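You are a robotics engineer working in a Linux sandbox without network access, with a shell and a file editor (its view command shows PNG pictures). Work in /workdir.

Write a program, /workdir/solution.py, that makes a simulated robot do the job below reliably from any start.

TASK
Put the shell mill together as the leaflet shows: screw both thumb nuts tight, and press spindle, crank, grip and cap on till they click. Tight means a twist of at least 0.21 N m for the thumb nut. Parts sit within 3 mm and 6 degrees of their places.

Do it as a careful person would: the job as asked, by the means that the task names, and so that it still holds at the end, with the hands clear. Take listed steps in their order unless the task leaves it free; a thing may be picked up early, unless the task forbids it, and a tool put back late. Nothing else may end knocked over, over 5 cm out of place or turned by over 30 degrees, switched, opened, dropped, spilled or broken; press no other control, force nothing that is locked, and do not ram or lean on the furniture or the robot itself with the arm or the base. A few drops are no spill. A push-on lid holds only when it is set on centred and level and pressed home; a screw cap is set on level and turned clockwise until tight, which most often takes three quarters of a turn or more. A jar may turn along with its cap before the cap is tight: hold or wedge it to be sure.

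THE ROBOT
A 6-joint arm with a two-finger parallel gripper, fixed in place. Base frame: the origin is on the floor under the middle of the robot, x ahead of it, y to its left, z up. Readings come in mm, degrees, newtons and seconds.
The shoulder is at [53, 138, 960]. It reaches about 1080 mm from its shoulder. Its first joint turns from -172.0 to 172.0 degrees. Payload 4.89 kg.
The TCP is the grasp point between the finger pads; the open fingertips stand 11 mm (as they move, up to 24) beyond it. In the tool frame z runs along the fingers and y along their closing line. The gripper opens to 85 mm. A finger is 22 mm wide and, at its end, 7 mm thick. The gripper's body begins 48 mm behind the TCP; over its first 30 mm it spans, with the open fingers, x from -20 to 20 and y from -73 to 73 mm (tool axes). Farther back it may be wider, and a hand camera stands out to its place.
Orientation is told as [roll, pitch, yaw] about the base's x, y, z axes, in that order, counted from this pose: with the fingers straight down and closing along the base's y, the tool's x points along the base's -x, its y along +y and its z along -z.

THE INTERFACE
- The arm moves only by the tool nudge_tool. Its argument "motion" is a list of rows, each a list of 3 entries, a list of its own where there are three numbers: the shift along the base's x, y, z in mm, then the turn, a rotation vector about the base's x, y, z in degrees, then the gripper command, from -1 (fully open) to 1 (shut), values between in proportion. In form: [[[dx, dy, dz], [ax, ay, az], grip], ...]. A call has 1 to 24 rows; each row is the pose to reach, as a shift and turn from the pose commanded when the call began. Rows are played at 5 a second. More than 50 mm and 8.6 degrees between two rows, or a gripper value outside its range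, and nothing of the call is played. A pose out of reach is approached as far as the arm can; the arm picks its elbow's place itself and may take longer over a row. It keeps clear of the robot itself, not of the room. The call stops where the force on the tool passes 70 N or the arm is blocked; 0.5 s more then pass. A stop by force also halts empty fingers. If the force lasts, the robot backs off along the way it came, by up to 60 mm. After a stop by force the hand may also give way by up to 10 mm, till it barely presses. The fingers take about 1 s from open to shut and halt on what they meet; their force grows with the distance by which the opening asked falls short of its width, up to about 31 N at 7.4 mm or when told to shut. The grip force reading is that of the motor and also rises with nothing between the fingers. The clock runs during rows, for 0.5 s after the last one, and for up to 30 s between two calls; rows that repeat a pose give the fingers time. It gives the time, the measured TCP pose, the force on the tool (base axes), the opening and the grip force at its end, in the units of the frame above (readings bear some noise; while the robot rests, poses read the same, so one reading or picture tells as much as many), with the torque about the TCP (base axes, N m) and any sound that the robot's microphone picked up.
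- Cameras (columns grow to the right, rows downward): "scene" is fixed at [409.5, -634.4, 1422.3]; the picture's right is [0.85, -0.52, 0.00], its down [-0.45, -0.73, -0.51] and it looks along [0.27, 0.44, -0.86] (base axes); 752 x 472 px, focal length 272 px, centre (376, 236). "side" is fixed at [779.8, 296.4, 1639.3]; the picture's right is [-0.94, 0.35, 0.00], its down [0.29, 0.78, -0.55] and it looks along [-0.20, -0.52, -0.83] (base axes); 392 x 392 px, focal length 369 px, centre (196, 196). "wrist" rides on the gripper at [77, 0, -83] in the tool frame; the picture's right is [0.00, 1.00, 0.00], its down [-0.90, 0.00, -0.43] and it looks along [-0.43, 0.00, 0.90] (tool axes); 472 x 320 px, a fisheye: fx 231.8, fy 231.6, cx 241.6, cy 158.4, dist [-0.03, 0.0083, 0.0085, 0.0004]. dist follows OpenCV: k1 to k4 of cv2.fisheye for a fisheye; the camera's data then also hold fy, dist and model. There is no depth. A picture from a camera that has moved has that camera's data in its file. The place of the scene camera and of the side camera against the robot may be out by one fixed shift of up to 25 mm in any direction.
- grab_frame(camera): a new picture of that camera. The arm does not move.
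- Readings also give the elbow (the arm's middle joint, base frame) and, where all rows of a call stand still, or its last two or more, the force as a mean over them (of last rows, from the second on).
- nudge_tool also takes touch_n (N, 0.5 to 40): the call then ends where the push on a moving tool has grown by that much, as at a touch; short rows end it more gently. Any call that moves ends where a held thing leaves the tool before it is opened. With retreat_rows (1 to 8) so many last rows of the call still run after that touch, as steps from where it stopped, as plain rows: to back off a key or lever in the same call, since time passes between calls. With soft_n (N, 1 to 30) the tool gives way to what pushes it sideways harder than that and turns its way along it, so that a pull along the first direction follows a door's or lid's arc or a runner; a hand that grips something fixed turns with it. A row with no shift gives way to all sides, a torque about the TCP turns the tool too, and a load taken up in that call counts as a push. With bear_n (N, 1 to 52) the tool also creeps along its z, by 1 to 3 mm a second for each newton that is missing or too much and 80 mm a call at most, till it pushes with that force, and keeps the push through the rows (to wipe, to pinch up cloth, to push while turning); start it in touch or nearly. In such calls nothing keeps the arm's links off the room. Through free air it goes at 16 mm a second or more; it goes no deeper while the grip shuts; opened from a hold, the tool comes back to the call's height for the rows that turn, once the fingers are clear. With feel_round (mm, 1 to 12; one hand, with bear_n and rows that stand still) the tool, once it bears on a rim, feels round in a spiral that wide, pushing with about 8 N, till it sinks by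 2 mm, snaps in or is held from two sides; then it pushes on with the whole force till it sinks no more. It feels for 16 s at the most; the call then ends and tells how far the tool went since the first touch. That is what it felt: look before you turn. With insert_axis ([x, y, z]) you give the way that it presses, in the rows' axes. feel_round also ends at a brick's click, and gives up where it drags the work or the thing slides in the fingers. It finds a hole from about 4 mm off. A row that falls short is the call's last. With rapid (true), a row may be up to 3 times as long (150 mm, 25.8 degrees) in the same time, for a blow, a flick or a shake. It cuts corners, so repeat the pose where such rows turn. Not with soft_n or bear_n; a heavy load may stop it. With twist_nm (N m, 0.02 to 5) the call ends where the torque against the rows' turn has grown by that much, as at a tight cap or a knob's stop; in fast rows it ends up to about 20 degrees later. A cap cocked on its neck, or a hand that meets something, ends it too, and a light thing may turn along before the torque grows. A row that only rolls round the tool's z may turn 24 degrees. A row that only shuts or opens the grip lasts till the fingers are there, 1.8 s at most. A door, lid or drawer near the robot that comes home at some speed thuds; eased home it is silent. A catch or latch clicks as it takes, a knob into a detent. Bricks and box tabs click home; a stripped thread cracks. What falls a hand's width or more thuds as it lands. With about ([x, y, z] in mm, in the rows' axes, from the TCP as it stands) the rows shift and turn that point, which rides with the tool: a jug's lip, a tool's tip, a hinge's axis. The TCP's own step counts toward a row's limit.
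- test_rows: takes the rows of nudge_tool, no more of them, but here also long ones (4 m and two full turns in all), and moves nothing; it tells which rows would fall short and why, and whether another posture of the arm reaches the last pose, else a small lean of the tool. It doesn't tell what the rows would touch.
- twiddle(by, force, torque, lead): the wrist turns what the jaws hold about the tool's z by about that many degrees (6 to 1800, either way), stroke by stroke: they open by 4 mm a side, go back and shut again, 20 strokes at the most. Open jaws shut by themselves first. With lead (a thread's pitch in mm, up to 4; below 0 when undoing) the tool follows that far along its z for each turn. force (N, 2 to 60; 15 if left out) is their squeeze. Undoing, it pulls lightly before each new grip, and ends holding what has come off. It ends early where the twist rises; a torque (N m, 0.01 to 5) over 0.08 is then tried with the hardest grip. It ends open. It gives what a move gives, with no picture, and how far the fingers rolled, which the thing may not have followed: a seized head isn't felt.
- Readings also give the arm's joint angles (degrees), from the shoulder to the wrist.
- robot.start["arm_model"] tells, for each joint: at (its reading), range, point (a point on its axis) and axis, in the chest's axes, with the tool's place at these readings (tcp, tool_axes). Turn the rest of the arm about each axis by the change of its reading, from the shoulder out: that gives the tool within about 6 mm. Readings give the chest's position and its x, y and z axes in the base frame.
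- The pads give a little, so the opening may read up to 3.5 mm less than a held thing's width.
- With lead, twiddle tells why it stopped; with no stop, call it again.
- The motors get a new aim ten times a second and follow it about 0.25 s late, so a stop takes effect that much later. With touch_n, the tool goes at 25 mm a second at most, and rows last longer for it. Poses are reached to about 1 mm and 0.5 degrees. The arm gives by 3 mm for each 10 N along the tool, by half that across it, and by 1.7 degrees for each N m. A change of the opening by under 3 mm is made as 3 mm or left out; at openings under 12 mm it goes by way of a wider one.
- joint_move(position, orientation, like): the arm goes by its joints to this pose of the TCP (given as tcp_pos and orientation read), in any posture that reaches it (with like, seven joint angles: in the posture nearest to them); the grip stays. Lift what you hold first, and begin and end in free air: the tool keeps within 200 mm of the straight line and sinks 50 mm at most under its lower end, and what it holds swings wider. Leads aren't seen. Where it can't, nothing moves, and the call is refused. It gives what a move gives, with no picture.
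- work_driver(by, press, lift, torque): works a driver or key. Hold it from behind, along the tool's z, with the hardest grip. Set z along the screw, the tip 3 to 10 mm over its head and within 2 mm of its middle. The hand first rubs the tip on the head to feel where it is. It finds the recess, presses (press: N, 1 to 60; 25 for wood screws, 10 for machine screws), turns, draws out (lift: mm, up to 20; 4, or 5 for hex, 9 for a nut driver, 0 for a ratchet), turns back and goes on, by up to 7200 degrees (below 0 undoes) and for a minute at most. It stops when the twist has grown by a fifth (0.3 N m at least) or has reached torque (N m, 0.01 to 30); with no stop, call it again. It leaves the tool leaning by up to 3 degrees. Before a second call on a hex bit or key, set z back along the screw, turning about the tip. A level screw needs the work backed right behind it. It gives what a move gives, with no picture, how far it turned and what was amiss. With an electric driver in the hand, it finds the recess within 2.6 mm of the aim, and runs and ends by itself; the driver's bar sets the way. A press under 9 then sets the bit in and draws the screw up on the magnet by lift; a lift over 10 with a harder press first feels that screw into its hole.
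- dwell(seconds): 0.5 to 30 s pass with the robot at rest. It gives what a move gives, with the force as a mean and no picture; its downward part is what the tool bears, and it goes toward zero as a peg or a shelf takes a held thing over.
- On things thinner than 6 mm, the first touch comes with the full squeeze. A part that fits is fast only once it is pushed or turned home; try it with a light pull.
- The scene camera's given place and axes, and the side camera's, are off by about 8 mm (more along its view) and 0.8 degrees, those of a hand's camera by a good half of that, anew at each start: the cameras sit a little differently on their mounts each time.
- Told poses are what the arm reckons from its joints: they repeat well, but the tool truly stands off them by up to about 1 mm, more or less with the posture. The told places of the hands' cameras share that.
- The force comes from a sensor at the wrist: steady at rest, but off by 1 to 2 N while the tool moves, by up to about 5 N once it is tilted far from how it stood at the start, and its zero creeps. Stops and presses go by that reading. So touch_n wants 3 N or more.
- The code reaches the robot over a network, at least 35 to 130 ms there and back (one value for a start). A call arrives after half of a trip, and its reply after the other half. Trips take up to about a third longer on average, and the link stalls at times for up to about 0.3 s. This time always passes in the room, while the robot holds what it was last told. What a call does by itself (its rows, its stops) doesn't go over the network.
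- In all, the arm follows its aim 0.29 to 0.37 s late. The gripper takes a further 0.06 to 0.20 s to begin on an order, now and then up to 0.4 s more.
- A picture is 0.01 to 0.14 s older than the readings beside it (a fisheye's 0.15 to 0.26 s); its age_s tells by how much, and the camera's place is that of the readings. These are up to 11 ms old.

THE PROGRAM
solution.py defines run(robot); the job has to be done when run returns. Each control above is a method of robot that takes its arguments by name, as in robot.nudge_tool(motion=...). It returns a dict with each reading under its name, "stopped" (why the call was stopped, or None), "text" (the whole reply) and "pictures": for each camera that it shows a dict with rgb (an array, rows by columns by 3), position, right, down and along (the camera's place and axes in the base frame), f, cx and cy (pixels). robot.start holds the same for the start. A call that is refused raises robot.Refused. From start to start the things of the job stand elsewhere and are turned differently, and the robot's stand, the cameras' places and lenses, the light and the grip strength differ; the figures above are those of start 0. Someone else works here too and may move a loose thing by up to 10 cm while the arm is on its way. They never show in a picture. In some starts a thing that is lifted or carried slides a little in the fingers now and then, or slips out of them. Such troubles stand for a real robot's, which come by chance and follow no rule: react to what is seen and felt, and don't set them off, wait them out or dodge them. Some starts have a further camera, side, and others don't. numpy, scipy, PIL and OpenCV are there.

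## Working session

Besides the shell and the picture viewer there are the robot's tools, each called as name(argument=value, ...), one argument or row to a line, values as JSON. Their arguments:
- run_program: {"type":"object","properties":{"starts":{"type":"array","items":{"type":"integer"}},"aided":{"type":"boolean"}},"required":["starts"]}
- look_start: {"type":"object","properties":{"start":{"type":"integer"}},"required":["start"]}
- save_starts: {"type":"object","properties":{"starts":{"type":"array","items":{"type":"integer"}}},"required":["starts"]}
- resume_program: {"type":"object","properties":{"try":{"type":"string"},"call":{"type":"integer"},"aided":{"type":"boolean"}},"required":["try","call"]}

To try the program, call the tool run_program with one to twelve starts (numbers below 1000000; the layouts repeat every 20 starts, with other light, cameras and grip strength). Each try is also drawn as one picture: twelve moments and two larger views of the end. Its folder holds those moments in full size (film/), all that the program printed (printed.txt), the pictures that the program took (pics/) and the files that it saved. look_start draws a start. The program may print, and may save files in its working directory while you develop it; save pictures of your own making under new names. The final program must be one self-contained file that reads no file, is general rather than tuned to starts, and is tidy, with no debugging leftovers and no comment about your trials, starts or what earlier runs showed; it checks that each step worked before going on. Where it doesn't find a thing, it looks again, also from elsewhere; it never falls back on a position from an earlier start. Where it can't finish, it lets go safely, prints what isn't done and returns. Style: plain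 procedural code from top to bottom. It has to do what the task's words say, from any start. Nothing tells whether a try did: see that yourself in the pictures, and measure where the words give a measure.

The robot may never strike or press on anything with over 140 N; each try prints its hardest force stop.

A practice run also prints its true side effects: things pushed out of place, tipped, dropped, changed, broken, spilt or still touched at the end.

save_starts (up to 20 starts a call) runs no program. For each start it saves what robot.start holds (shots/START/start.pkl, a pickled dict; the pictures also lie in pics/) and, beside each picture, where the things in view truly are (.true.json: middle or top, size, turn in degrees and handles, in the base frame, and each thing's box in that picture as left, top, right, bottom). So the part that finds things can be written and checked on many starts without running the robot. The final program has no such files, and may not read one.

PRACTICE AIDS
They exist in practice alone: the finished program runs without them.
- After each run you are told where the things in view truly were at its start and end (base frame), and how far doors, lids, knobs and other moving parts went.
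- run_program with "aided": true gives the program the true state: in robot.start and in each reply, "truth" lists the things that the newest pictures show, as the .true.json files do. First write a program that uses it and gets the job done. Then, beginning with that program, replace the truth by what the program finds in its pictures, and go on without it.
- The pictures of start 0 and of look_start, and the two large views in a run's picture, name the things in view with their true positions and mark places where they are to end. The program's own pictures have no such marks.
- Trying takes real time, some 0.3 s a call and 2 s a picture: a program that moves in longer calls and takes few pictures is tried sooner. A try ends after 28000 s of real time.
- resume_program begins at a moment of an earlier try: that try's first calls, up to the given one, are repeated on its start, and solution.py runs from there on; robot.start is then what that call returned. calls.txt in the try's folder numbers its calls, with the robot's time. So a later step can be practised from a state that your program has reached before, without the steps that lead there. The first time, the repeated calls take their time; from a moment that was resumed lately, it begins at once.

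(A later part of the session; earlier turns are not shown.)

```bash
cd /workdir; cat src/c_fit.py src/d_motion.py
```

```text
# ---------------------------------------------------------------- fitting shapes to pictures

CAMERA = shift(77.0, 0.0, -83.4) @ turn(y=-25.5) @ turn(z=90)  # the hand camera in the tool's frame, as told


def make_view(picture):
    told = np.eye(4)
    told[:3] = np.stack([picture[key] for key in ('right', 'down', 'along', 'position')], 1)
    told[:3, :3] = Rotation.from_matrix(told[:3, :3]).as_matrix()
    return SimpleNamespace(image=picture['rgb'].astype(np.float32), told=told, pose=told @ W.mount, lens=picture,
                           tool=told @ inv(CAMERA), screens=[])


def project(view, points):
    """Where points of the base frame lie in the picture."""
    local = (points - view.pose[:3, 3]) @ view.pose[:3, :3]
    lens = view.lens
    if lens.get('model') != 'fisheye':
        return local[..., :2] / np.maximum(local[..., 2:], 1e-3) * lens['f'] + [lens['cx'], lens['cy']]
    radius = np.hypot(local[..., 0], local[..., 1]) + 1e-9
    angle = np.arctan2(radius, local[..., 2])
    bent = angle * np.polyval([*lens['dist'][::-1], 1.0], angle ** 2)
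    return local[..., :2] * (bent / radius)[..., None] * [lens['f'], lens['fy']] + [lens['cx'], lens['cy']]


def in_picture(view, pixels):
    rows, columns = view.image.shape[:2]
    inside = np.all((pixels > 3) & (pixels < [columns - 4, rows - 4]), -1)
    if view.lens.get('model') == 'fisheye':
        inside &= norm(pixels - [view.lens['cx'], view.lens['cy']], axis=-1) < 235
    return inside


def facing(shape, eye):
    return np.sum(shape.normals * (eye - shape.corners[shape.faces[:, 0]]), 1) > 0


def hidden(shape, points, eye):
    """Which points the shape hides from the eye, all in the shape's frame."""
    front = facing(shape, eye)
    corners, normals, rays = shape.corners[shape.faces[front]] - eye, shape.normals[front], points - eye
    walls = np.cross(corners, np.roll(corners, -1, 1))
    within = np.ones((len(points), len(corners)), bool)
    for side in range(4):
        within &= rays @ walls[:, side].T <= 1e-6
    share = np.sum(normals * corners[:, 0], 1) / np.minimum(rays @ normals.T, -1e-9)
    return np.any(within & (share < 1 - 1.2 / norm(rays, axis=1)[:, None]), 1)


def screened(view, points, screens=()):
    """Which points of the base frame the hand or other known things hide in this view."""
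    out = np.zeros(len(points), bool)
    for shape, pose in [*view.screens, *screens]:
        back = inv(pose)
        out |= hidden(shape, apply(back, points), apply(back, view.pose[:3, 3]))
    return out


def outline(shape, pose, view, screens=(), spacing=2.5):
    """Points on the edges that the view should show, their directions, and which lie on the silhouette."""
    eye = apply(inv(pose), view.pose[:3, 3])
    front = facing(shape, eye)
    a, b = front[shape.edges[:, 2]], front[shape.edges[:, 3]]
    shown = (a != b) | (a & shape.sharp)
    starts, ends = shape.corners[shape.edges[shown, 0]], shape.corners[shape.edges[shown, 1]]
    lengths = norm(unit(ends - eye) - unit(starts - eye), axis=1) * view.lens['f'] + 1e-9
    total = np.cumsum(lengths)
    marks = np.arange(spacing / 2, total[-1], max(spacing, total[-1] / 700))
    i = np.searchsorted(total, marks)
    points = ends[i] - (ends - starts)[i] * ((total[i] - marks) / lengths[i])[:, None]
    seen = ~hidden(shape, points, eye)
    points = apply(pose, points)
    seen &= in_picture(view, project(view, points))
    seen[seen] = ~screened(view, points[seen], screens)
    return points[seen], unit(ends - starts)[i][seen] @ pose[:3, :3].T, (a != b)[shown][i][seen]


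def find_edges(view, points, directions, reach):
    """Searches across each model edge.  Gives the miss in pixels, its weight and its slope by the point's place."""
    pixels = project(view, points)
    slopes = np.stack([project(view, points + 0.1 * axis) - pixels for axis in np.eye(3)], 2) / 0.1
    along = unit(np.einsum('nij,nj->ni', slopes, directions))
    across = along[:, ::-1] * [1, -1]
    steps = np.arange(-np.ceil(reach) - 1, np.ceil(reach) + 1.1, 0.5)
    grid = pixels[:, None] + steps[:, None] * across[:, None]
    colours = sum(cv2.remap(view.image, (grid + k * along[:, None]).astype(np.float32), None, cv2.INTER_CUBIC)
                  for k in (-1, 0, 1)) / 3
    colours = np.maximum(colours, 1.0)
    colours = colours ** 2 / (colours.mean((1, 2), keepdims=True) + 0.6 * colours.max((1, 2), keepdims=True))  # as light
    contrast = norm(colours[:, 2:] - colours[:, :-2], axis=2)
    left, middle, right, steps = contrast[:, :-2], contrast[:, 1:-1], contrast[:, 2:], steps[2:-2]
    merit = (middle >= left) * (middle >= right) * np.minimum(middle, 60) * np.exp(-0.5 * (steps / (0.6 * reach)) ** 2)
    best = np.arange(len(points)), merit.argmax(1)
    miss = steps[best[1]] + 0.25 * (left - right)[best] / np.minimum((left - 2 * middle + right)[best], -1e-6)
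    weight = (merit[best] > 0) * np.clip((middle[best] - 4) / 16, 0, 1)
    return np.where(weight > 0, miss, 0), weight, np.einsum('ni,nij->nj', across, slopes)


def fit(shape, pose, views, spread=(10, 10, 10, 20, 20, 20), axes=np.eye(4), reaches=(5, 4, 3, 2, 1.5), screens=(),
        guess=None):
    """Moves a pose till the shape's edges lie on those in the views.  Gives it, and the share of edges found.

    spread says how far (mm, degrees) it may well lie from the guess, along and round the given axes.
    """
    guess = pose if guess is None else guess
    frame = np.kron(np.eye(2), axes[:3, :3].T) / np.array(spread, float)[:, None]
    share = 0.0
    for reach in reaches:
        middle, rows, misses, weights = apply(pose, shape.middle), [], [], []
        for view in views:
            points, directions, _ = outline(shape, pose, view, screens)
            if len(points) > 3:
                miss, weight, slope = find_edges(view, points, directions, reach)
                rows.append(np.hstack([slope, np.radians(np.cross(points - middle, slope))]))
                misses.append(miss)
                weights.append(weight)
        if not rows:
            return pose, 0.0
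        rows, misses, weights = np.vstack(rows), np.concatenate(misses), np.concatenate(weights)
        off = np.r_[middle - apply(guess, shape.middle), rotvec(pose @ inv(guess))]
        step = np.zeros(6)
        for _ in range(5):
            trusted = rows.T * weights / (1 + ((misses - rows @ step) / (reach / 3)) ** 2)
            step = np.linalg.solve(trusted @ rows + frame.T @ frame, trusted @ misses - frame.T @ frame @ off)
        pose = shift(*step[:3]) @ about(middle, turn(*step[3:])) @ pose
        share = np.mean(np.sqrt(weights) * np.exp(-0.5 * ((misses - rows @ step) / 0.7) ** 2))
    return pose, share


def calibrate(views, reaches):
    """Fits the mill's place and the hand camera's true seat on its mount to several views at once."""
    for reach in reaches:
        rows, misses, weights = [], [], []
        for view in views:
            view.pose = view.told @ W.mount
            points, directions, _ = outline(MILL, W.mill, view)
            above = apply(inv(W.mill), points)[:, 2] > 12
            miss, weight, slope = find_edges(view, points[above], directions[above], reach)
            axes, rays = view.pose[:3, :3], points[above] - view.pose[:3, 3]
            swing = np.cross(points[above] - W.mill[:3, 3], slope)[:, 2:]
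            rows.append(np.hstack([slope, np.radians(swing), -slope @ axes, -np.radians(np.cross(rays, slope)) @ axes]))
            misses.append(miss)
            weights.append(weight)
        rows, misses, weights = np.vstack(rows), np.concatenate(misses), np.concatenate(weights)
        stiffness = np.diag(1 / np.array([50, 50, 50, 20, 2, 2, 2, 0.2, 0.2, 0.2]) ** 2)
        off = np.r_[np.zeros(4), W.mount[:3, 3], rotvec(W.mount)]
        step = np.zeros(10)
        for _ in range(6):
            trusted = rows.T * weights / (1 + ((misses - rows @ step) / (reach / 3)) ** 2)
            step = np.linalg.solve(trusted @ rows + stiffness, trusted @ misses - stiffness @ off)
        W.mill = shift(*step[:3]) @ W.mill @ turn(z=step[3])
        W.mount = W.mount @ shift(*step[4:7]) @ turn(*step[7:])
    for view in views:
        view.pose = view.told @ W.mount
    return np.mean(np.sqrt(weights) * np.exp(-0.5 * ((misses - rows @ step) / 0.7) ** 2))


# ---------------------------------------------------------------- the arm

JOINTS = [0, 1, 3, 4, 5, 6]  # the readings that belong to real joints


def arm_links(angles):
    """For rows of joint angles: the tool's pose, and a point on each joint's axis with that axis."""
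    model = W.arm
    pose, points, axes = np.tile(W.chest, (len(angles), 1, 1)), [], []
    for column, joint in enumerate(JOINTS):
        point, axis = np.array(model['point'][joint]), unit(np.array(model['axis'][joint]))
        points.append(pose[:, :3, :3] @ point + pose[:, :3, 3])
        axes.append(pose[:, :3, :3] @ axis)
        step = np.tile(np.eye(4), (len(angles), 1, 1))
        step[:, :3, :3] = Rotation.from_rotvec(np.outer(angles[:, column] - model['at'][joint], axis), True).as_matrix()
        step[:, :3, 3] = point - step[:, :3, :3] @ point
        pose = pose @ step
    tool = shift(*model['tcp'])
    tool[:3, :3] = Rotation.from_matrix(np.array(model['tool_axes']).T).as_matrix()
    return pose @ tool, np.stack(points, 1), np.stack(axes, 1)


def arm_angles(poses, slack=0):
    """The elbow-up joint angles for these poses of the tool, and which of them the arm takes with ease."""
    poses = np.array(poses)
    wrists = poses[:, :3, 3] - 240 * poses[:, :3, 2]
    base = np.degrees(np.arctan2(wrists[:, 1], wrists[:, 0]) - np.arcsin(133 / np.maximum(norm(wrists[:, :2], axis=1), 140)))
    angles = np.tile([0.0, 15, 95, 110, 90, 0], (len(poses), 1))
    angles[:, 0] = base
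    left = np.swapaxes(arm_links(angles)[0][:, :3, :3], 1, 2) @ poses[:, :3, :3]
    angles[:, 5] = np.degrees(np.arctan2(left[:, 1, 0] - left[:, 0, 1], left[:, 0, 0] + left[:, 1, 1]))
    for _ in range(12):
        tools, points, axes = arm_links(angles)
        swing = np.radians(rotvec(poses[:, :3, :3] @ np.swapaxes(tools[:, :3, :3], 1, 2)))
        miss = np.hstack([(poses - tools)[:, :3, 3] / 300, swing])
        moves = np.concatenate([np.cross(axes, tools[:, None, :3, 3] - points) / 300, axes], 2)
        step = np.linalg.solve(moves @ np.swapaxes(moves, 1, 2) + 1e-3 * np.eye(6), moves @ miss[..., None])[..., 0]
        angles += np.degrees(step / np.maximum(1, np.abs(step).max(1, keepdims=True) / 0.5))
    angles[:, 5] = (angles[:, 5] + 180) % 360 - 180
    within = np.all((angles + slack > [-102, -80, 22, -40, 25, -160]) & (angles - slack < [160, 100, 150, 240, 155, 160]), 1)
    return angles, within & (norm(miss, axis=1) < 0.01)


def note(reply):
    """Keeps a reply's readings."""
    W.reply = reply
    W.read = shift(*reply['tcp_pos'])
    W.read[:3, :3] = Rotation.from_euler('xyz', reply['orientation'], degrees=True).as_matrix() @ DOWN[:3, :3]
    W.tool = shift(*W.bias) @ W.read
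    W.width, W.angles = reply['width'], np.array(reply['joint angles'])[JOINTS]
    W.force = np.array(reply.get('mean force', reply['contact_force']))
    return reply


def play(poses, opening=None, rest=0, **options):
    """Leads the tool through the poses.  Gives why it stopped short, or None."""
    W.opening = W.opening if opening is None else opening
    grip = float(np.clip(1 - W.opening / 42.5, -1, 1))
    poses = list(poses) + [poses[-1]] * rest
    while poses:
        count = len(poses) if len(poses) <= 24 else min(24, len(poses) - rest - 1)
        batch, poses = poses[:count], poses[count:]
        rows = [[(pose[:3, 3] - W.aim[:3, 3]).tolist(), rotvec(pose @ inv(W.aim)).tolist(), grip] for pose in batch]
        reply = note(W.robot.nudge_tool(motion=rows, **options))
        stopped = reply['stopped'] or ('out of reach' if 'out of reach' in reply['text'] else None)
        W.aim = batch[-1]
        astray = norm((W.aim - W.tool)[:3, 3]) > 1.2 or norm(rotvec(W.aim @ inv(W.tool))) > 0.6
        if stopped or 'bear_n' in options or (astray and rest and not poses and norm(W.force) < 6):
            W.aim = W.tool
        if stopped:
            return stopped
    return None


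def move(pose, step=15.0, opening=None, rest=0, **options):
    return play(line(W.aim, pose, step), opening, rest, **options)


def set_opening(width):
    play([W.aim], width, rest=2)


def snap():
    """A view from the hand camera.  Its pose also tells the small fixed error of the tool's readings."""
    view = make_view(W.robot.grab_frame(camera='wrist')['pictures']['wrist'])
    view.screens = [(mesh(*gripper(W.width, 1.0), block((-22, 22), (-75, 75), (-70, -44))), view.tool)]
    change = (view.tool[:3, 3] - W.tool[:3, 3]) * (0.3 if W.bias.any() else 1.0)
    W.bias, W.tool, W.aim = W.bias + change, shift(*change) @ W.tool, shift(*change) @ W.aim
    return view


# ---------------------------------------------------------------- keeping clear

CELL, CORNER, CELLS = 2.0, np.array([-640.0, -340.0]), (640, 400)  # a map of heights in the board's frame
BOARD = (-340, 340, -190, 90)  # the white board's edges in the board's frame
BOARD_THICK = 10.0


def cells(points):
    """The map's cells under points of the board's frame."""
    index = ((points[..., :2] - CORNER) / CELL).astype(int)
    return np.clip(index[..., 0], 0, CELLS[0] - 1), np.clip(index[..., 1], 0, CELLS[1] - 1)


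def ground(points):
    """The height of the board or the table under points of the board's frame."""
    x, y = points[..., 0], points[..., 1]
    return np.where((x > BOARD[0]) & (x < BOARD[1]) & (y > BOARD[2]) & (y < BOARD[3]), 0.0, -BOARD_THICK)


def height_map(without=None):
    """The heights of all that is known to stand on the table, a little widened."""
    heights = W.fixed.copy()
    for part in W.parts:
        if part is not without and part is not W.held:
            points = apply(inv(W.site) @ part.pose, SKINS[part.kind])
            np.maximum.at(heights, cells(points), points[:, 2] + 2)
    return cv2.dilate(heights, np.ones((3, 3), np.uint8))


def room(poses, points, heights):
    """For each pose of the tool, how far these points of it stay above the map."""
    local = inv(W.site) @ np.array(poses)
    points = points @ np.swapaxes(local[:, :3, :3], 1, 2) + local[:, None, :3, 3]
    return (points[..., 2] - heights[cells(points)]).min(1)


def arm_room(angles, heights):
    """For each posture, how far the wrist and the forearm stay above the map."""
    tools, points, axes = arm_links(angles)
    wrist = tools[:, :3, 3] - 142 * tools[:, :3, 2]
    joints = [wrist, points[:, 5], points[:, 4], points[:, 3], (points[:, 3] * 3 + points[:, 2]) / 4]
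    centres = np.stack(joints + [(a + b) / 2 for a, b in zip(joints, joints[1:])], 1)
    ball = 68 * unit(np.array([p for p in product((-2, -1, 0, 1, 2), (-2, -1, 0, 1, 2), (-2, -1, 0)) if any(p)], float))
    points = apply(inv(W.site), (centres[:, 1:, None] + ball).reshape(len(angles), -1, 3))
    wide = cv2.dilate(heights, np.ones((15, 15), np.uint8))
    return (points[..., 2] - wide[cells(points)]).min(1)


def carried_points(width):
    points = hand_points(width)
    return points if W.held is None else np.vstack([points, apply(W.in_hand, SKINS[W.held.kind][::3])])


def roof(heights):
    """The taut line over evenly spaced heights."""
    corners = [0]
    while corners[-1] < len(heights) - 1:
        rest = heights[corners[-1] + 1:] - heights[corners[-1]]
        corners.append(corners[-1] + 1 + np.argmax(rest / np.arange(1, len(rest) + 1)))
    return np.interp(np.arange(len(heights)), corners, heights[corners])


def way_to(goal, opening):
    """A path to a pose, no higher than is needed to clear what stands in the way, and within the arm's reach."""
    angles, heights = arm_angles([goal])[0][0], height_map()
    wide = cv2.dilate(heights, np.ones((9, 9), np.uint8))
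    points = carried_points(max(W.width, opening))
    start, end = W.aim[:3, 3], goal[:3, 3]
    shares = np.linspace(0, 1, int(max(norm(end - start) / 12, norm(angles - W.angles) / 3)) + 3)
    path = arm_links(W.angles + np.outer(shares, angles - W.angles))[0]
    path[0], path[-1] = W.aim, goal
    outward = unit((start + end) * [1, 1, 0])
    for bend in (0, 60, -60, 130, -130, 220):
        path[:, :3, 3] = start + np.outer(shares, end - start) - bend * np.outer(np.sin(np.pi * shares), outward)
        for _ in range(2):
            lack = np.maximum(12 - room(path, points, wide), 6 - arm_room(arm_angles(path)[0], heights))
            path[:, 2, 3] = roof(path[:, 2, 3] + maximum_filter1d(np.maximum(lack, 0), 3))
        if arm_angles(path, slack=8)[1].all():
            return [W.aim, *path, goal]
    raise Trouble('there is no free way for the hand')


def travel(goal, opening=None, rest=2):
    """Goes to a pose through free air."""
    opening = W.opening if opening is None else opening
    stopped = play(paced(way_to(goal, opening)), opening, rest)
    if stopped or (rest and norm((W.tool - goal)[:3, 3]) > 5):
        raise Trouble(stopped or 'the arm did not get there')


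def paced(poses):
    """Rows along a path that start and end gently and slow down at its corners."""
    fine = [poses[0]]
    for pose in poses[1:]:
        fine += line(fine[-1], pose, 3.0, 0.8)
    fine = np.array(fine)
    ways = np.diff(fine[:, :3, 3], axis=0)
    costs = np.maximum(norm(ways, axis=1) / 40, norm(rotvec(fine[1:] @ inv(fine[:-1])), axis=1) / 7.4)
    slow = np.r_[1, norm(np.diff(unit(ways), axis=0), axis=1) > 0.7].astype(float)
    slow[-1] = 1
    done = np.cumsum(costs)
    nearest = np.abs(done[:, None] - done[slow > 0]).min(1)
    clock = np.cumsum(costs / np.clip(np.sqrt(nearest + 0.05), 0.3, 1))
    ticks = np.linspace(0, clock[-1], int(np.ceil(clock[-1])) + 2)[1:]
    return list(fine[1:][np.minimum(np.searchsorted(clock, ticks), len(clock) - 1)])[:-1] + [poses[-1]]


def camera_pose(target, yaw, pitch, distance):
    """The tool's pose at which its camera looks at a point from this far, pitch degrees under the level."""
    pose = hand(heading(W.site[:3, 0]) + yaw, pitch - 64.5)
    camera = pose @ CAMERA @ W.mount
    return shift(*(target - distance * camera[:3, 2] - camera[:3, 3])) @ pose


def look(pose):
    travel(pose, rest=3)
    return snap()


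def viewpoint(target, distance, pitch, taken=(), without=None):
    """The handiest pose from which the camera sees a point at about this pitch, well apart from the views taken."""
    choices = np.array(list(product(range(0, 360, 30), (45, 55, 65, 78, 90), (1, 1.3))), float)
    poses = np.array([camera_pose(target, yaw, slope, distance * far) for yaw, slope, far in choices])
    eyes = (poses @ CAMERA)[:, :3, 3]
    angles, easy = arm_angles(poses)
    heights = height_map()
    wide = cv2.dilate(heights, np.ones((9, 9), np.uint8))
    easy &= (room(poses, carried_points(W.width), wide) > 12) & (arm_room(angles, heights) > 8)
    rays = apply(inv(W.site), target + (eyes - target)[:, None] * np.linspace(0.12, 1, 40)[:, None])
    blocked = np.any(rays[..., 2] < cv2.dilate(height_map(without), np.ones((7, 7), np.uint8))[cells(rays)], 1)
    costs = np.abs(angles - W.angles).max(1) / 12 + np.abs(choices[:, 1] - pitch) / 4 + 20 * choices[:, 2] + 30 * blocked
    costs += np.clip(50 - angles[:, 2], 0, None) / 4 + np.clip(np.abs(angles[:, 5]) - 110, 0, None) / 10
    for view in taken:
        costs += 25 * (unit(eyes - target) @ unit(view.pose[:3, 3] - target) > np.cos(np.radians(32)))
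    if not easy.any():
        raise Trouble('there is no place to look from')
    return poses[np.argmin(np.where(easy, costs, np.inf))]
```

```bash
cd /workdir; cat src/e_table.py src/e_tparts.py src/f_grasp.py; cat dev.py
```

```text
# ---------------------------------------------------------------- finding the board

WHITE, BLUE, WARM = 1, 2, 3


def tints(view):
    """Sorts a picture's pixels into white, blue and warm ones."""
    red, green, blue = np.moveaxis(cv2.GaussianBlur(view.image, (0, 0), 0.8) + 5, 2, 0)
    warmth = (red - blue) / (red + blue)
    white = (green > 100) & (warmth > 0) & (warmth < 0.28) & (np.abs(red - green) < 0.12 * (red + green))
    return np.select([white, (warmth <= 0) & (blue > 55), (warmth > 0.28) & (red > 1.2 * green)], [WHITE, BLUE, WARM])


def sample(view, layer, points):
    """What a layer of the picture holds at points of the base frame; 0 outside of it."""
    pixels = project(view, points)
    inside = in_picture(view, pixels) & ((points - view.pose[:3, 3]) @ view.pose[:3, 2] > 0)
    index = np.where(inside[..., None], pixels + 0.5, 0).astype(int)
    return layer[index[..., 1], index[..., 0]] * inside


def stand(places):
    """Upright poses from rows of x, y, z and heading."""
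    poses = np.tile(np.eye(4), (len(places), 1, 1))
    poses[:, :3, :3] = Rotation.from_euler('z', places[:, 3:], degrees=True).as_matrix()
    poses[:, :3, 3] = places[:, :3]
    return poses


def search(views, marks, frame, low, high, batches=3):
    """The upright pose, between bounds in a frame, at which most marks (x, y, z, tint) show their tint; and that share."""
    random, layers, marks = np.random.default_rng(0), [tints(view) for view in views], np.array(marks, float)
    best, spread = np.zeros((0, 4)), np.subtract(high, low) / (1000 * batches) ** 0.25
    for number in range(-batches, 9):
        if number < 0:
            places = np.vstack([best, random.uniform(low, high, (1000, 4))])
        else:
            places = np.vstack([best, np.repeat(best, 25, 0) + random.normal(size=(1000, 4)) * spread * 0.65 ** number])
        poses = frame @ stand(places)
        points = marks[:, :3] @ np.swapaxes(poses[:, :3, :3], 1, 2) + poses[:, None, :3, 3]
        shares = np.array([(sample(view, layer, points) == marks[:, 3]).mean(1) for view, layer in zip(views, layers)])
        order = np.argsort(-shares.sum(0))[:40]
        best = places[order]
    return poses[order[0]], shares[:, order[0]].max()


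def rim(xs, ys, step):
    """Points round a rectangle."""
    across, along = np.arange(xs[0], xs[1], step), np.arange(ys[0], ys[1], step)
    return [(x, y) for x in across for y in ys] + [(x, y) for x in xs for y in along]


def board_marks(gaps):
    marks = [(x, y, 74, WARM) for x, y in rim((-50, 50), (-48, 48), 20)]
    for gap in gaps:
        for sign, z, tint in ((-1, 0, WHITE), (1, -BOARD_THICK, BLUE)):
            edges = np.array(BOARD) + sign * gap * np.array([-1, 1, -1, 1])
            marks += [(x, y, z, tint) for x, y in rim(edges[:2], edges[2:], 80)]
    return marks


def leaflet_marks():
    """Its white margin, and the blue table round its foot."""
    half, deep, high = LEAFLET.size / [2, 2, 1]
    slope = [(x, -deep * (1 - z / high), z, WHITE) for x, z in rim((6 - half, half - 6), (6, high - 6), 30)]
    foot = [(x, -deep - gap, 0, BLUE) for x in np.linspace(-half, half, 12) for gap in (6, 14)]
    return slope + foot + [(x, y - deep, 0, BLUE) for x in (-half - 12, half + 12) for y in (0, 20, 40, 60)]


# ---------------------------------------------------------------- finding the parts

# Hues, as the logarithms of red over green and green over blue, with the board as white.
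HUES = {'grey': (0, 0), 'table': (-0.23, -0.2), 'blue': (-0.45, -0.62), 'red': (1.05, 0.1), 'wood': (0.48, 0.45),
        'brass': (0.26, 1.0)}


def floor_plan():
    """The middle of each cell of the map, on the board or the table."""
    plan = np.stack(np.meshgrid(*[CORNER[i] + CELL * (np.arange(CELLS[i]) + 0.5) for i in (0, 1)], indexing='ij'), -1)
    return np.dstack([plan, ground(plan)])


def light(view):
    """A picture's brightness and hue, as logarithms."""
    logs = np.log(cv2.GaussianBlur(view.image, (0, 0), 0.5) + 6) - W.white
    return np.dstack([logs.mean(2), logs[..., :2] - logs[..., 1:]]).astype(np.float32)


def hand_mask(view):
    """Where the hand is in the picture."""
    mask = np.zeros(view.image.shape[:2], np.uint8)
    for solid in view.hand:
        cv2.fillConvexPoly(mask, cv2.convexHull(project(view, apply(view.tool, skin(mesh(solid), 12))).astype(np.int32)), 1)
    return cv2.dilate(mask, np.ones((13, 13), np.uint8))


def seen_from_above(views):
    """For each cell: how much it differs from bare ground in the view where it does so least, and its hue."""
    plan = floor_plan()
    points, on_board = apply(W.site, plan), plan[..., 2] == 0
    bare = np.where(on_board[..., None], HUES['grey'], HUES['table'])
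    least, hues, total = np.full(CELLS, np.inf), np.zeros((*CELLS, 2)), np.full(CELLS, 1e-9)
    for view in views:
        pixels, steep = project(view, points), unit(view.pose[:3, 3] - points)[..., 2]
        flat = cv2.remap(np.dstack([light(view), hand_mask(view)]), pixels.astype(np.float32), None, cv2.INTER_LINEAR)
        valid = in_picture(view, pixels) & (flat[..., 3] == 0) & (steep > 0.62)
        off_hue = norm(flat[..., 1:3] - bare, axis=2)
        plain, level = valid & (off_hue < 0.17), np.zeros(CELLS)
        for size in (61, 31, 21):
            for side in (on_board, ~on_board):
                weight = (plain & side).astype(np.float32)
                level[side] = (cv2.blur(flat[..., 0] * weight, (size, size)) / (cv2.blur(weight, (size, size)) + 1e-4))[side]
            plain = valid & (off_hue < 0.17) & (flat[..., 0] > level - 0.25)
        differs = cv2.GaussianBlur(np.minimum(np.hypot(off_hue, 0.7 * (flat[..., 0] - level)), 0.6), (0, 0), 0.7)
        least = np.where(valid, np.minimum(least, differs), least)
        weight = valid * steep ** 20
        hues, total = hues + flat[..., 1:3] * weight[..., None], total + weight
    return least, hues / total[..., None]
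# ---------------------------------------------------------------- taking hold

# Round parts: the band that the pads take (width, from, to), and the lowest that a fingertip may reach.
BANDS = {'spindle': (10, 100, 140, 108), 'spring': (16, 0, 12, 1.5), 'cone': (17, 20, 28, 18), 'ring': (48, 0, 22, 9),
         'nut': (27.4, 4, 14, 1.5), 'spacer': (20, 0, 22.7, 3), 'cap': (19.6, 0, 14, 3), 'grip': (29.6, 25, 33, 8)}
# How the hand may lean against a part as that goes into the mill, the best first.
LEANS = {'spindle': (0,), 'spring': (33, 45, 58, -33, -45), 'cone': (33, 45, 58, -33), 'ring': (33, 45, -33), 'nut': (0,),
         'spacer': (0, 20, -20, 35, -35, 50, -50), 'cap': (0, 20, -20, 35, -35, 50, -50),
         'grip': (0, 20, -20, 35, -35, 48, -48)}


def hold(point, yaw, lean, width, depth, aside=0.0, cost=0.0):
    """A way to hold a part: the point lies between the pads, depth behind their tips and aside of their middle."""
    pose = shift(*point) @ hand(yaw, lean) @ shift(-aside, 0, depth - fingertip(width))
    return SimpleNamespace(pose=pose, width=width, lean=lean, cost=cost, point=np.array(point, float), yaw=yaw)


def round_holds(kind, leans):
    width, low, high, lowest = BANDS[kind]
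    band, holds = np.c_[np.zeros((40, 2)), np.linspace(low, high, 40)], []
    for (rank, lean), aside, depth in product(enumerate(leans), (-6, -3, 0, 3, 6), np.arange(-6, 14, 1.5)):
        one = hold((0, 0, (low + high) / 2), 0, lean, width, depth, aside)
        tip = fingertip(width)
        on_pad = apply(inv(one.pose), band)
        touching = np.mean((np.abs(on_pad[:, 0]) < 10.5) & (on_pad[:, 2] < tip) & (on_pad[:, 2] > tip - 37)) * (high - low)
        if touching >= 5.5 and apply(one.pose, [(-11, 0, tip), (11, 0, tip)])[:, 2].min() >= lowest and (lean or not aside):
            cost = 1.5 * rank + 12 * (1 - touching / (high - low)) + 0.15 * abs(aside) + 0.2 * abs(min(depth, 7) - 7)
            holds += [hold(one.point, yaw, lean, width, depth, aside, cost) for yaw in range(0, 360, 15)]
    return holds


def fitting_holds(kind):
    """The holds with which a part can go into the mill."""
    if kind == 'drawer':
        return [hold((x, -40, 50), yaw, 0, 8, depth, cost=cost) for yaw in (0, 180)
                for x, depth, cost in ((0, 12, 0), (22, 20, 3), (-22, 20, 3))]
    if kind == 'hopper':
        return [hold(apply(turn(z=yaw), (0, side * 41, 46)), yaw, lean, 4, 5, cost=cost) for yaw in range(0, 360, 15)
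                for side in (-1, 1) for lean, cost in ((28, 0), (-28, 3))]
    if kind == 'bar':
        return [hold((x, 0, 10), yaw, 0, 22, depth, cost=8 - depth + 2 * ((x > 0) == (yaw > 0)))
                for x in (-30, 30) for yaw in (0, 180) for depth in (7.5, 6)]
    if kind == 'crank':
        return [hold((x, 0, 9), yaw, 0, 14, depth, cost=8 - depth + (x - 28) / 8 + 2 * (yaw > 0))
                for x in (28, 45, 62) for yaw in (0, 180) for depth in (7.5, 6)]
    return round_holds(kind, LEANS[kind])


def seat_for(name, grasp):
    """The part's pose in the mill, turned (where it is round) so that the hand has room; None if out of reach."""
    kind, place = kind_of(name), W.mill @ PLACES[name]
    if kind in ('drawer', 'crank'):
        turns = [0]
    elif kind == 'bar':
        turns = [0, 180]
    else:
        yaws = {'left nut': (0, 180), 'right nut': (180, 0), 'hopper': (0, 180), 'grip': (90, 120, 60)}.get(name, (90,))
        turns = [yaw - grasp.yaw for yaw in yaws]
    seats = [place @ turn(z=angle) for angle in turns]
    easy = arm_angles([seat @ grasp.pose for seat in seats])[1]
    return seats[np.argmax(easy)] if easy.any() else None


def rank_holds(part, holds):
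    """The holds that can be taken where the part lies, the best first, each with the opening to come in with."""
    heights = height_map(without=part)
    wide = cv2.dilate(heights, np.ones((7, 7), np.uint8))
    poses = np.array([part.pose @ grasp.pose for grasp in holds])
    costs = np.array([grasp.cost for grasp in holds], float)
    width, found = holds[0].width, []
    for spare, extra in ((16, 0), (8, 6)):
        opening = min(width + spare, 85)
        pads = np.vstack([skin(mesh(*gripper(w)[::3]), 3.5) for w in (width, opening)])
        whole = hand_points(opening)
        whole = whole[whole[:, 2] < 2]
        good = np.flatnonzero(poses[:, 2, 2] < -0.4)
        if len(good):
            good = good[room(poses[good], pads, heights) > 0.9]
        good = good[np.argsort(costs[good])][:500]
        if len(good):
            good = good[(room(poses[good], whole, heights) > 4) & (room(poses[good] @ shift(z=-12), pads, heights) > 2)]
        if len(good):
            angles, easy = arm_angles(poses[good])
            farthest, within = arm_angles(shift(z=40) @ poses[good] @ shift(z=-45))
            easy &= within & (arm_room(angles, heights) > 8)
            tight = np.clip(-room(poses[good], pads, wide), 0, 12) / 2 + np.clip(20 - room(poses[good], whole, wide), 0, 20) / 4
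            total = costs[good] + extra + tight + np.abs(angles[:, 5]) / 60 + np.abs(angles[:, 4] - 90) / 40
            total += np.clip(55 - farthest[:, 2], 0, None) / 6
            found += [(cost, holds[i], opening) for cost, i in zip(total[easy], good[easy])]
    return [(grasp, opening) for _, grasp, opening in sorted(found, key=lambda item: item[0])]




# ---------------------------------------------------------------- DEV
import pickle, os, time, traceback
np.set_printoptions(precision=2, suppress=True, linewidth=200)
NAMES = {'mill drawer': 'drawer', 'coil spring': 'spring', 'cone burr': 'cone', 'ring burr': 'ring', 'red hopper': 'hopper', 'bridge bar': 'bar', 'blue spacer': 'spacer', 'mill spindle': 'spindle', 'thumb nut': 'nut', 'crank arm': 'crank', 'crank grip': 'grip', 'spindle cap': 'cap'}
class Proxy:
    def __init__(s, robot): s.r = robot; s.start = robot.start; s.Refused = robot.Refused; s.n = 0; s.spent = {}; s.t0 = time.time(); s.truth = robot.start.get('truth', []); s.log = open('log.txt', 'w')
    def __getattr__(s, name):
        f = getattr(s.r, name)
        def call(**k):
            t0 = time.time(); r = f(**k); s.n += 1; s.spent[name] = s.spent.get(name, 0) + time.time() - t0
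            if 'truth' in r: s.truth = r['truth']
            if 'tcp_pos' in r:
                known = ('time', 'tcp_pos', 'orientation', 'contact_force', 'torque', 'width', 'grasp_force', 'joint angles', 'elbow', 'joints allow', 'chest', 'mean force', 'truth')
                extra = [l for l in r['text'].split('\n') if not l.startswith(known)]
                p = apply(inv(W.site), np.array(r['tcp_pos']) + W.bias) if hasattr(W, 'site') else r['tcp_pos']
                F = np.array(r['contact_force']) @ W.site[:3, :3] if hasattr(W, 'site') else 0
                print(s.n, name, len(k.get('motion', [])), {a: b for a, b in k.items() if a != 'motion'}, 't', r['time'], 'p', np.round(p, 1), 'F', np.round(F, 1), 'T', r['torque'], 'w', r['width'], r['grasp_force'], ' | '.join(extra), file=s.log, flush=True)
            else: print(s.n, name, k if name != 'test_rows' else r['text'], file=s.log, flush=True)
            return r
        return call
def say(*a):
    print('   #', *a, file=W.robot.log, flush=True)
def desc(pose, frame=None):
    T = inv(W.site if frame is None else frame) @ pose
    return f'{np.round(T[:3, 3], 1)} ax {np.round(np.degrees(np.arcsin(np.clip(T[:2, 2], -1, 1))), 1)} tilt {tilt(T):.1f} yaw {heading(T[:3, 0]):.1f}'
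def true_pose(kind=None):
    return [(NAMES[t['name']], np.round(apply(inv(W.site), t['centre']), 1).tolist(), t['tilt'], t['yaw']) for t in W.robot.truth if t['name'] in NAMES and kind in (None, NAMES[t['name']])]
def keep(tag):
    pickle.dump({k: v for k, v in vars(W).items() if k != 'robot'}, open(f'state_{tag}.pkl', 'wb')); say('KEEP', tag, 'sim', W.reply['time'], 'real', round(time.time() - W.robot.t0), {k: round(v) for k, v in W.robot.spent.items()})
def restore(robot, run, tag, n):
    import glob
    vars(W).update(pickle.load(open(glob.glob(f'/workdir/runs/{run:03d}_*/state_{tag}.pkl')[0], 'rb'))); W.robot = Proxy(robot); W.robot.n = n
def draw(name, view, items, size=400):
    P = [project(view, outline(s, T, view)[0]) for s, T in items]
    uv = project(view, apply(items[0][1], items[0][0].corners)); c = (uv.max(0) + uv.min(0)) / 2; k = size / ((uv.max(0) - uv.min(0)).max() + 30)
    A = np.array([[-k, 0, size / 2 + k * c[0]], [0, -k, size / 2 + k * c[1]]])
    im = cv2.warpAffine((255 * (view.image / 255) ** .65).astype(np.uint8), A, (size, size), flags=cv2.INTER_CUBIC)[:, :, ::-1].copy()
    for uv, col in zip(P, ((0, 255, 0), (255, 255, 0), (255, 0, 255))):
        for p in uv @ A[:, :2].T + A[:, 2]: cv2.circle(im, (int(p[0] * 8), int(p[1] * 8)), 8, col, -1, cv2.LINE_AA, 3)
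    if name: cv2.imwrite(f'd{W.robot.n:03d}_{name}.png', im)
    return im
```

```bash
cd /workdir; cat exp1.py collect.py data.py t_top.py
```

```text
def begin(robot):
    W.robot, W.arm, W.chest = robot, robot.start['arm_model'], shift(*robot.start['chest position'])
    W.bias, W.mount, W.opening, W.parts, W.held = np.zeros(3), np.eye(4), 85.0, [], None
    note(robot.start); W.aim = W.tool

def fixed_map():
    grid = np.stack(np.meshgrid(*[CORNER[i] + CELL * (np.arange(CELLS[i]) + .5) for i in range(2)], indexing='ij'), -1)
    W.fixed = ground(grid).astype(np.float32)
    for P in (skin(MILL, 1.5), apply(HOLDER, skin(mesh(block((-18, 18), (-18, 18), (0, 28))), 1.5))):
        np.maximum.at(W.fixed, cells(P), P[:, 2])
    W.fixed = np.maximum(W.fixed, np.where((abs(grid[..., 0]) < 290) & (grid[..., 1] > 180), np.minimum((grid[..., 1] - 180) * 2.76 - 10, 255), -10)).astype(np.float32)

def setup(robot):
    begin(Proxy(robot))
    sp = [t for t in robot.start['truth'] if t['name'] == 'mill spindle'][0]['centre']
    W.mill = shift(sp[0], sp[1], 750) @ turn(z=-135) @ shift(140, -40)
    fixed_map()
    for t in robot.start['truth']:
        if t['name'] in NAMES:
            k = NAMES[t['name']]
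            W.parts.append(SimpleNamespace(kind=k, name=None, pose=shift(*t['centre']) @ turn(z=t['yaw']) @ turn(x=t['tilt']) @ shift(*-SHAPES[k].middle)))
    views = []
    for yaw, pitch, d in ((90, 90, 235), (0, 70, 235), (30, 45, 230), (90, 40, 230), (150, 45, 230), (180, 70, 235)):
        travel(camera_pose(apply(W.mill, (0, 0, 100)), yaw, pitch, d), rest=3); views.append(snap())
    say('cal', calibrate(views, (12, 10, 8, 6, 4, 3, 2, 1.5, 1.5)), W.mill[:3, 3], heading(W.mill[:3, 0]), W.mount[:3, 3], rotvec(W.mount), W.bias)
    keep('cal')

def examine(part):
    shape = SHAPES[part.kind]; mid = apply(part.pose, shape.middle); views = []
    d = 165 + .45 * max(shape.size)
    for yaw, pitch in ((90, 55), (90, 92)):
        if part.kind == 'spindle': yaw, pitch = (0 if pitch == 55 else 90), 60
        travel(camera_pose(mid, yaw, pitch, d), rest=3); views.append(snap())
    starts = [part.pose] if part.kind != 'grip' else [about(mid, turn(z=a)) @ part.pose for a in range(0, 360, 30)]
    pose, share = max((fit(shape, s, views) for s in starts), key=lambda x: x[1])
    say(part.kind, 'fit', desc(pose), round(share, 2), 'mid', apply(inv(W.mill) @ pose, shape.middle), true_pose(part.kind))
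    if tilt(pose) < 5:
        mid = apply(pose, shape.middle)
        pose = shift(*mid) @ turn(z=heading(pose[:3, 0])) @ shift(*-shape.middle)
        pose, share = fit(shape, pose, views, (5, 5, 5, .01, .01, 10), reaches=(2, 1.5))
    draw(part.kind, views[1], [(shape, pose)])
    part.pose = pose

def in_hand(part):
    view = snap(); shape = SHAPES[part.kind]
    guess = view.tool @ W.in_hand
    pose, share = fit(shape, guess, [view], (3, 1, 2, 2, 4, 1), view.tool, reaches=(12, 9, 6, 4, 3, 2, 1.5) if part.kind == 'hopper' else (4, 3, 2, 1.5, 1.5), screens=[(MILL, W.mill)])
    d = apply(inv(view.tool) @ pose, shape.middle) - apply(W.in_hand, shape.middle)
    say('in hand', part.kind, d, rotvec(inv(view.tool) @ pose @ inv(W.in_hand)), round(share, 2), 'pose', desc(pose), true_pose(part.kind))
    draw('hand_' + part.kind, view, [(shape, pose), (MILL, W.mill)])
    if part.kind in ('hopper', 'bar', 'drawer', 'crank'): W.in_hand = inv(view.tool) @ pose

def pick(name):
    kind = kind_of(name)
    part = [p for p in W.parts if p.kind == kind and p.name is None][0]
    examine(part)
    t0 = time.time()
    for grasp, opening in rank_holds(part, fitting_holds(kind)):
        seat = seat_for(name, grasp)
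        if seat is not None: break
    else: raise Trouble('no hold')
    say('hold', grasp.point, grasp.yaw, grasp.lean, opening, grasp.cost, round(time.time() - t0, 2))
    goal = part.pose @ grasp.pose
    travel(goal @ shift(z=-45), opening)
    move(goal @ shift(z=-8), 10)
    say('down', move(goal, 3, rest=1, touch_n=6))
    set_opening(0)
    say('width', W.width, grasp.width)
    W.held, W.in_hand = part, inv(snap().tool) @ part.pose
    W.in_hand = shift(y=-apply(W.in_hand, grasp.point)[1]) @ W.in_hand
    move(shift(z=40) @ W.aim, 6, rest=2)
    in_hand(part)
    return part, grasp, seat

def tool_for(pose): return pose @ inv(W.in_hand)
def height_of(seat): return (inv(seat) @ W.tool @ W.in_hand)[2, 3]
def level(seat):
    now = W.tool @ W.in_hand
    return seat
def release(part, width, back=30):
    part.pose = W.tool @ W.in_hand
    set_opening(width); W.held = None
    move(W.aim @ shift(z=-back), 8)
def show(name):
    snap(); say('TRUE', true_pose(kind_of(name)))

def refit_mill():
    view = snap()
    screens = [(SHAPES[p.kind], p.pose) for p in W.parts if p.name] + ([(SHAPES[W.held.kind], view.tool @ W.in_hand)] if W.held else [])
    pose, share = fit(MILL, W.mill, [view], (3, 3, .01, .01, .01, 2), reaches=(5, 4, 3, 2, 1.5), screens=screens)
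    sp = fit(SHAPES['spindle'], pose @ PLACES['spindle'], [view], (3, 3, .01, .01, .01, .01), reaches=(4, 3, 2, 1.5), screens=[x for x in screens if x[0] is not SHAPES['spindle']] + [(MILL, pose)])
    say('mill', desc(pose), round(share, 2), 'spindle', desc(sp[0]), round(sp[1], 2), [(t['centre'], t['yaw']) for t in W.robot.truth if t['name'] == 'mill box'])
    change = pose @ inv(W.mill)
    for p in W.parts:
        if p.name: p.pose = change @ p.pose
    W.mill = pose
    return change

def sink(seat, height, step, rest_force):
    while True:
        before = height_of(seat)
        stopped = move(shift(z=height - (inv(seat) @ W.aim @ W.in_hand)[2, 3]) @ W.aim, step, touch_n=5, rest=2)
        push = (W.force - rest_force) * [1, 1, 0]
        say('sink', bool(stopped), round(height_of(seat), 1), (W.force - rest_force) @ W.mill[:3, :3])
        if norm(push) > 1.5: move(shift(*push * .15 + .3 * unit(push)) @ W.aim, rest=1)
        if not stopped: return True
        if before - height_of(seat) < 1: return False
        step = min(step, 1.5)

def step(name):
    part, grasp, seat = pick(name); kind = part.kind
    entry = {'spindle': 13, 'spring': 129, 'cone': 117, 'ring': 116, 'hopper': 102, 'bar': 56, 'nut': 18, 'spacer': 46, 'crank': 23, 'cap': 11, 'grip': 18}[kind]
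    stop = {'spring': 28, 'cone': 0, 'ring': 6.5, 'nut': 6}.get(kind, -1)
    travel(tool_for(seat @ shift(z=entry + (35 if kind in ('spindle', 'crank', 'cap', 'grip', 'nut', 'spacer') else 12))))
    move(tool_for(seat @ shift(z=entry + 5)), 6, rest=2); in_hand(part); seat = refit_mill() @ seat
    move(tool_for(seat @ shift(z=entry + 3)), 3, rest=3); say('above', desc(W.tool @ W.in_hand))
    f0 = W.force
    ok = sink(seat, max(entry - 9, stop), 1.5, f0)
    if ok and entry - 9 > stop + 8: ok = sink(seat, stop + 8, 4, f0)
    if ok and entry - 9 > stop: sink(seat, stop, 1.5, f0)
    if height_of(seat) > stop + 9 and kind != 'crank': snap(); keep('stuck'); raise Trouble('stuck')
    if kind in ('spindle', 'crank', 'cap', 'grip'):
        keep('before_' + kind)
        move(shift(z=-6) @ W.aim, 1.0, touch_n=12)
        say('pressed', height_of(seat), W.force)
    if kind == 'nut':
        keep('before_' + name.replace(' ', '_'))
        for i in range(4):
            r = note(W.robot.twiddle(by=1800, force=25, torque=.26, lead=1.25)); W.aim = W.tool; W.opening = W.width
            say(r['text'].split('\n')[-3:], height_of(seat), desc(W.tool))
            if r['stopped']: break
    else: in_hand(part)
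    release(part, grasp.width + 10, 25)
    part.pose, part.name = seat, name
    move(shift(z=20) @ W.aim, 10, rest=2); show(name); keep(name.replace(' ', '_'))
def log(*a): print('   #', *a, file=W.robot.log, flush=True)
BOARD_SHAPE = mesh(block(BOARD[:2], BOARD[2:], (-BOARD_THICK, 0)))
def slim(v, **k):
    return dict(lens={a: b for a, b in v.lens.items()}, width=W.width, truth=W.robot.truth, **k)
def run(robot):
    W.robot, W.arm, W.chest = Proxy(robot), robot.start['arm_model'], shift(*robot.start['chest position'])
    W.bias, W.mount, W.opening, W.parts, W.held = np.zeros(3), np.eye(4), 85.0, [], None
    note(robot.start); W.aim = W.tool
    views = [make_view(p) for p in robot.start['pictures'].values()]
    W.site, share = search(views, board_marks([25]), np.eye(4), (100, -800, 600, -200), (900, 800, 900, 20), 30)
    data = {'site0': W.site, 'over': [], 'survey': [], 'cal': [], 'close': []}
    W.fixed = np.full(CELLS, 300, np.float32)
    views = []
    for x, y, pitch in ((-90, -60, 75), (60, 160, 48)):
        views.append(look(camera_pose(apply(W.site, (x, y, 0)), 90, pitch, 440 / np.sin(np.radians(pitch))))); data['over'].append(slim(views[-1]))
    W.site, share = search(views, board_marks([7, 18]), W.site, (-40, -40, -40, -5), (40, 40, 40, 5))
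    W.site, share2 = fit(BOARD_SHAPE, W.site, views, (20, 20, 20, .01, .01, 3), reaches=(4, 3, 2, 1.5))
    W.mill, share3 = fit(MILL, W.site, views, (20, 20, 5, .01, .01, 5), reaches=(5, 4, 3, 2, 1.5))
    truth = {(t['name'], tuple(t['centre'])): t for t in robot.start['truth'] + sum([d['truth'] for d in data['over']], [])}.values()
    log('board', W.site[:3, 3], heading(W.site[:3, 0]), share, share2, 'mill', desc(W.mill), share3, [t['centre'] for t in truth if t['name'] == 'mill box'])
    data['site'] = W.site
    grid = np.stack(np.meshgrid(*[CORNER[i] + CELL * (np.arange(CELLS[i]) + .5) for i in range(2)], indexing='ij'), -1)
    base = ground(grid).astype(np.float32)
    leaf, share = search(views, leaflet_marks(), W.site, (-250, 170, -10, -30), (250, 450, -10, 30), 8)
    leaf, share2 = fit(LEAFLET, leaf, views, (15, 15, 2, .01, .01, 5), reaches=(8, 6, 4, 3, 2)); log('leaf', desc(leaf), share, share2); data['leaf'] = leaf
    L = apply(inv(leaf) @ W.site, np.dstack([grid, grid[..., :1] * 0]))
    base = np.maximum(base, np.where(abs(L[..., 0]) < 220, 260 - 2.76 * np.maximum(abs(L[..., 1]) - 6, 0), -10)).astype(np.float32)
    base[abs(grid[..., 0]) > 430] = 65
    W.parts = [SimpleNamespace(kind='mill', name='mill', pose=W.mill)]
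    W.fixed = np.maximum(base, 150)
    try:
        for x in range(-480, 301, 130):
            data['survey'].append(slim(look(W.site @ shift(x + 77, -50, 227) @ hand(0))))
        for x in range(480, -301, -130):
            data['survey'].append(slim(look(W.site @ shift(x - 77, -50, 227) @ hand(180))))
        views = []
        for yaw, pitch, d in ((180, 70, 235), (150, 45, 230), (90, 40, 230), (30, 45, 230), (0, 70, 235), (90, 90, 235)):
            views.append(look(camera_pose(apply(W.mill, (0, 0, 100)), yaw, pitch, d))); data['cal'].append(slim(views[-1]))
        log('cal', calibrate(views, (12, 10, 8, 6, 4, 3, 2, 1.5, 1.5)), desc(W.mill), W.mount[:3, 3], rotvec(W.mount), W.bias)
        data['mount'], data['mill'] = W.mount, W.mill
        W.fixed = base
        things = []
        for d in data['survey'][::-1]:
            for t in d['truth']:
                if t['name'] in NAMES and sum(o['name'] == t['name'] for o in things) < 1 + (t['name'] == 'thumb nut') and all(norm(np.subtract(o['centre'], t['centre'])) > 12 for o in things): things.append(t)
        for t in things:
            k = NAMES[t['name']]; mid = apply(inv(W.site), t['centre'])
            r = {'drawer': 85, 'crank': 62, 'bar': 68, 'hopper': 45, 'spindle': 26}.get(k, 22)
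            W.fixed = np.where(norm(grid - mid[:2], axis=2) < r, np.maximum(W.fixed, mid[2] + {'spindle': 72, 'drawer': 35}.get(k, 25)), W.fixed).astype(np.float32)
        for t in sorted(things, key=lambda t: apply(inv(W.site), t['centre'])[0]):
            k = NAMES[t['name']]; views = []
            if k == 'spindle': continue
            for pitch in (88, 50):
                goal = viewpoint(np.array(t['centre'], float), 165 + .45 * max(SHAPES[k].size), pitch, views)
                try: views.append(look(goal))
                except Trouble: print('FOLD', W.angles, arm_angles([goal])[0], file=W.robot.log); continue
                data['close'].append(slim(views[-1], kind=k, centre=t['centre']))
        travel(W.site @ shift(0, -50, 300) @ hand(90))
        if int(W.robot.start['tcp_pos'][0]) % 2:
          for yaw in range(0, 360, 30):
            for lean in (-60, -45, -30, -15, 15, 30, 45, 60):
                goal = W.site @ shift(250, -100, 100) @ hand(yaw, lean); a, easy = arm_angles([goal])
                if not easy[0]: continue
                path = arm_links(W.angles + np.outer(np.linspace(0, 1, 7)[1:], a[0] - W.angles))[0]
                r = robot.test_rows(motion=[[(p - W.aim)[:3, 3].tolist(), rotvec(p @ inv(W.aim)).tolist(), -1] for p in path])
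                print('TEST', yaw, lean, a[0].round().tolist(), {k: v for k, v in r.items() if k != 'text'}, r['text'], file=W.robot.log)
    finally:
        pickle.dump(data, open('data.pkl', 'wb')); W.robot.log.flush()
import pickle,sys,glob,time
exec(''.join(open(f).read() for f in sorted(glob.glob('/workdir/src/*.py'))))
exec(open('/workdir/dev.py').read())
def load(s):
    d=pickle.load(open(glob.glob(f'/workdir/runs/01[67]_start{20+s}/data.pkl')[0],'rb'))
    st=pickle.load(open(f'/workdir/shots/{s}/start.pkl','rb'))
    W.arm,W.chest=st['arm_model'],shift(*st['chest position'])
    W.mount,W.mill,W.site=d['mount'],d['mill'],d['mill'].copy(); W.parts=[]; W.held=None; W.width=85
    for k in ('over','survey','cal','close'):
        vs=[]
        for x in d[k]:
            v=make_view(x['lens']); v.screens=[(mesh(*gripper(x['width'], 1.0), block((-22, 22), (-75, 75), (-70, -44))), v.tool)]; v.hand=[*gripper(x['width'], 1.0), block((-22, 22), (-75, 75), (-70, -44))]; v.truth=x['truth']; v.kind=x.get('kind'); v.centre=x.get('centre'); vs.append(v)
        d[k]=vs
    P=apply(W.site,[(x,y,0) for x in range(-300,301,20) for y in range(-170,-90,20)])
    W.white=np.log(np.median(np.vstack([v.image[tuple(project(v,P).astype(int)[in_picture(v,project(v,P))].T[::-1])] for v in d['over']]),0)+6)
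    things=[]
    for v in d['survey'][::-1]:
        for t in v.truth:
            if t['name'] in NAMES and sum(o['name']==t['name'] for o in things)<1+(t['name']=='thumb nut') and all(norm(np.subtract(o['centre'],t['centre']))>12 for o in things): things.append(t)
    d['things']=things
    return SimpleNamespace(**d)
def show(ims,cols,name='a',k=1):
    ims=[np.clip(i,0,255).astype(np.uint8) for i in ims]; ims=[np.dstack([i]*3) if i.ndim==2 else i for i in ims]
    while len(ims)%cols: ims.append(ims[0]*0)
    im=np.vstack([np.hstack(ims[i:i+cols]) for i in range(0,len(ims),cols)])[:,:,::-1]
    cv2.imwrite(f'/workdir/v/{name}.png',cv2.resize(im,None,fx=k,fy=k,interpolation=cv2.INTER_CUBIC if k>1 else cv2.INTER_AREA))
def crop(v,c,r,size=100,im=None):
    p=project(v,np.array(c,float)); k=size/(2*r*v.lens['f']/norm(v.pose[:3,3]-c))
    return cv2.warpAffine(v.image if im is None else im,np.array([[-k,0,size/2+k*p[0]],[0,-k,size/2+k*p[1]]]),(size,size),flags=cv2.INTER_CUBIC if im is None else cv2.INTER_NEAREST)
from data import *
ims=[]
for s in map(int,sys.argv[1:]):
    d=load(s); t0=time.time(); least,hues=seen_from_above(d.survey[:7]); print(time.time()-t0)
    cols=np.array([(255,255,255),(120,220,220),(40,80,255),(255,0,0),(220,120,40),(255,255,0)])
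    lab=norm(hues[...,None,:]-np.array(list(HUES.values())),axis=-1).argmin(-1)
    im=np.where(np.isinf(least)[...,None],(0,60,0),cols[lab]*np.clip(least/.45,0,1)[...,None])
    ims.append(im.transpose(1,0,2)[::-1][110:-30,60:-60])
show(ims,2,k=1.35)
```

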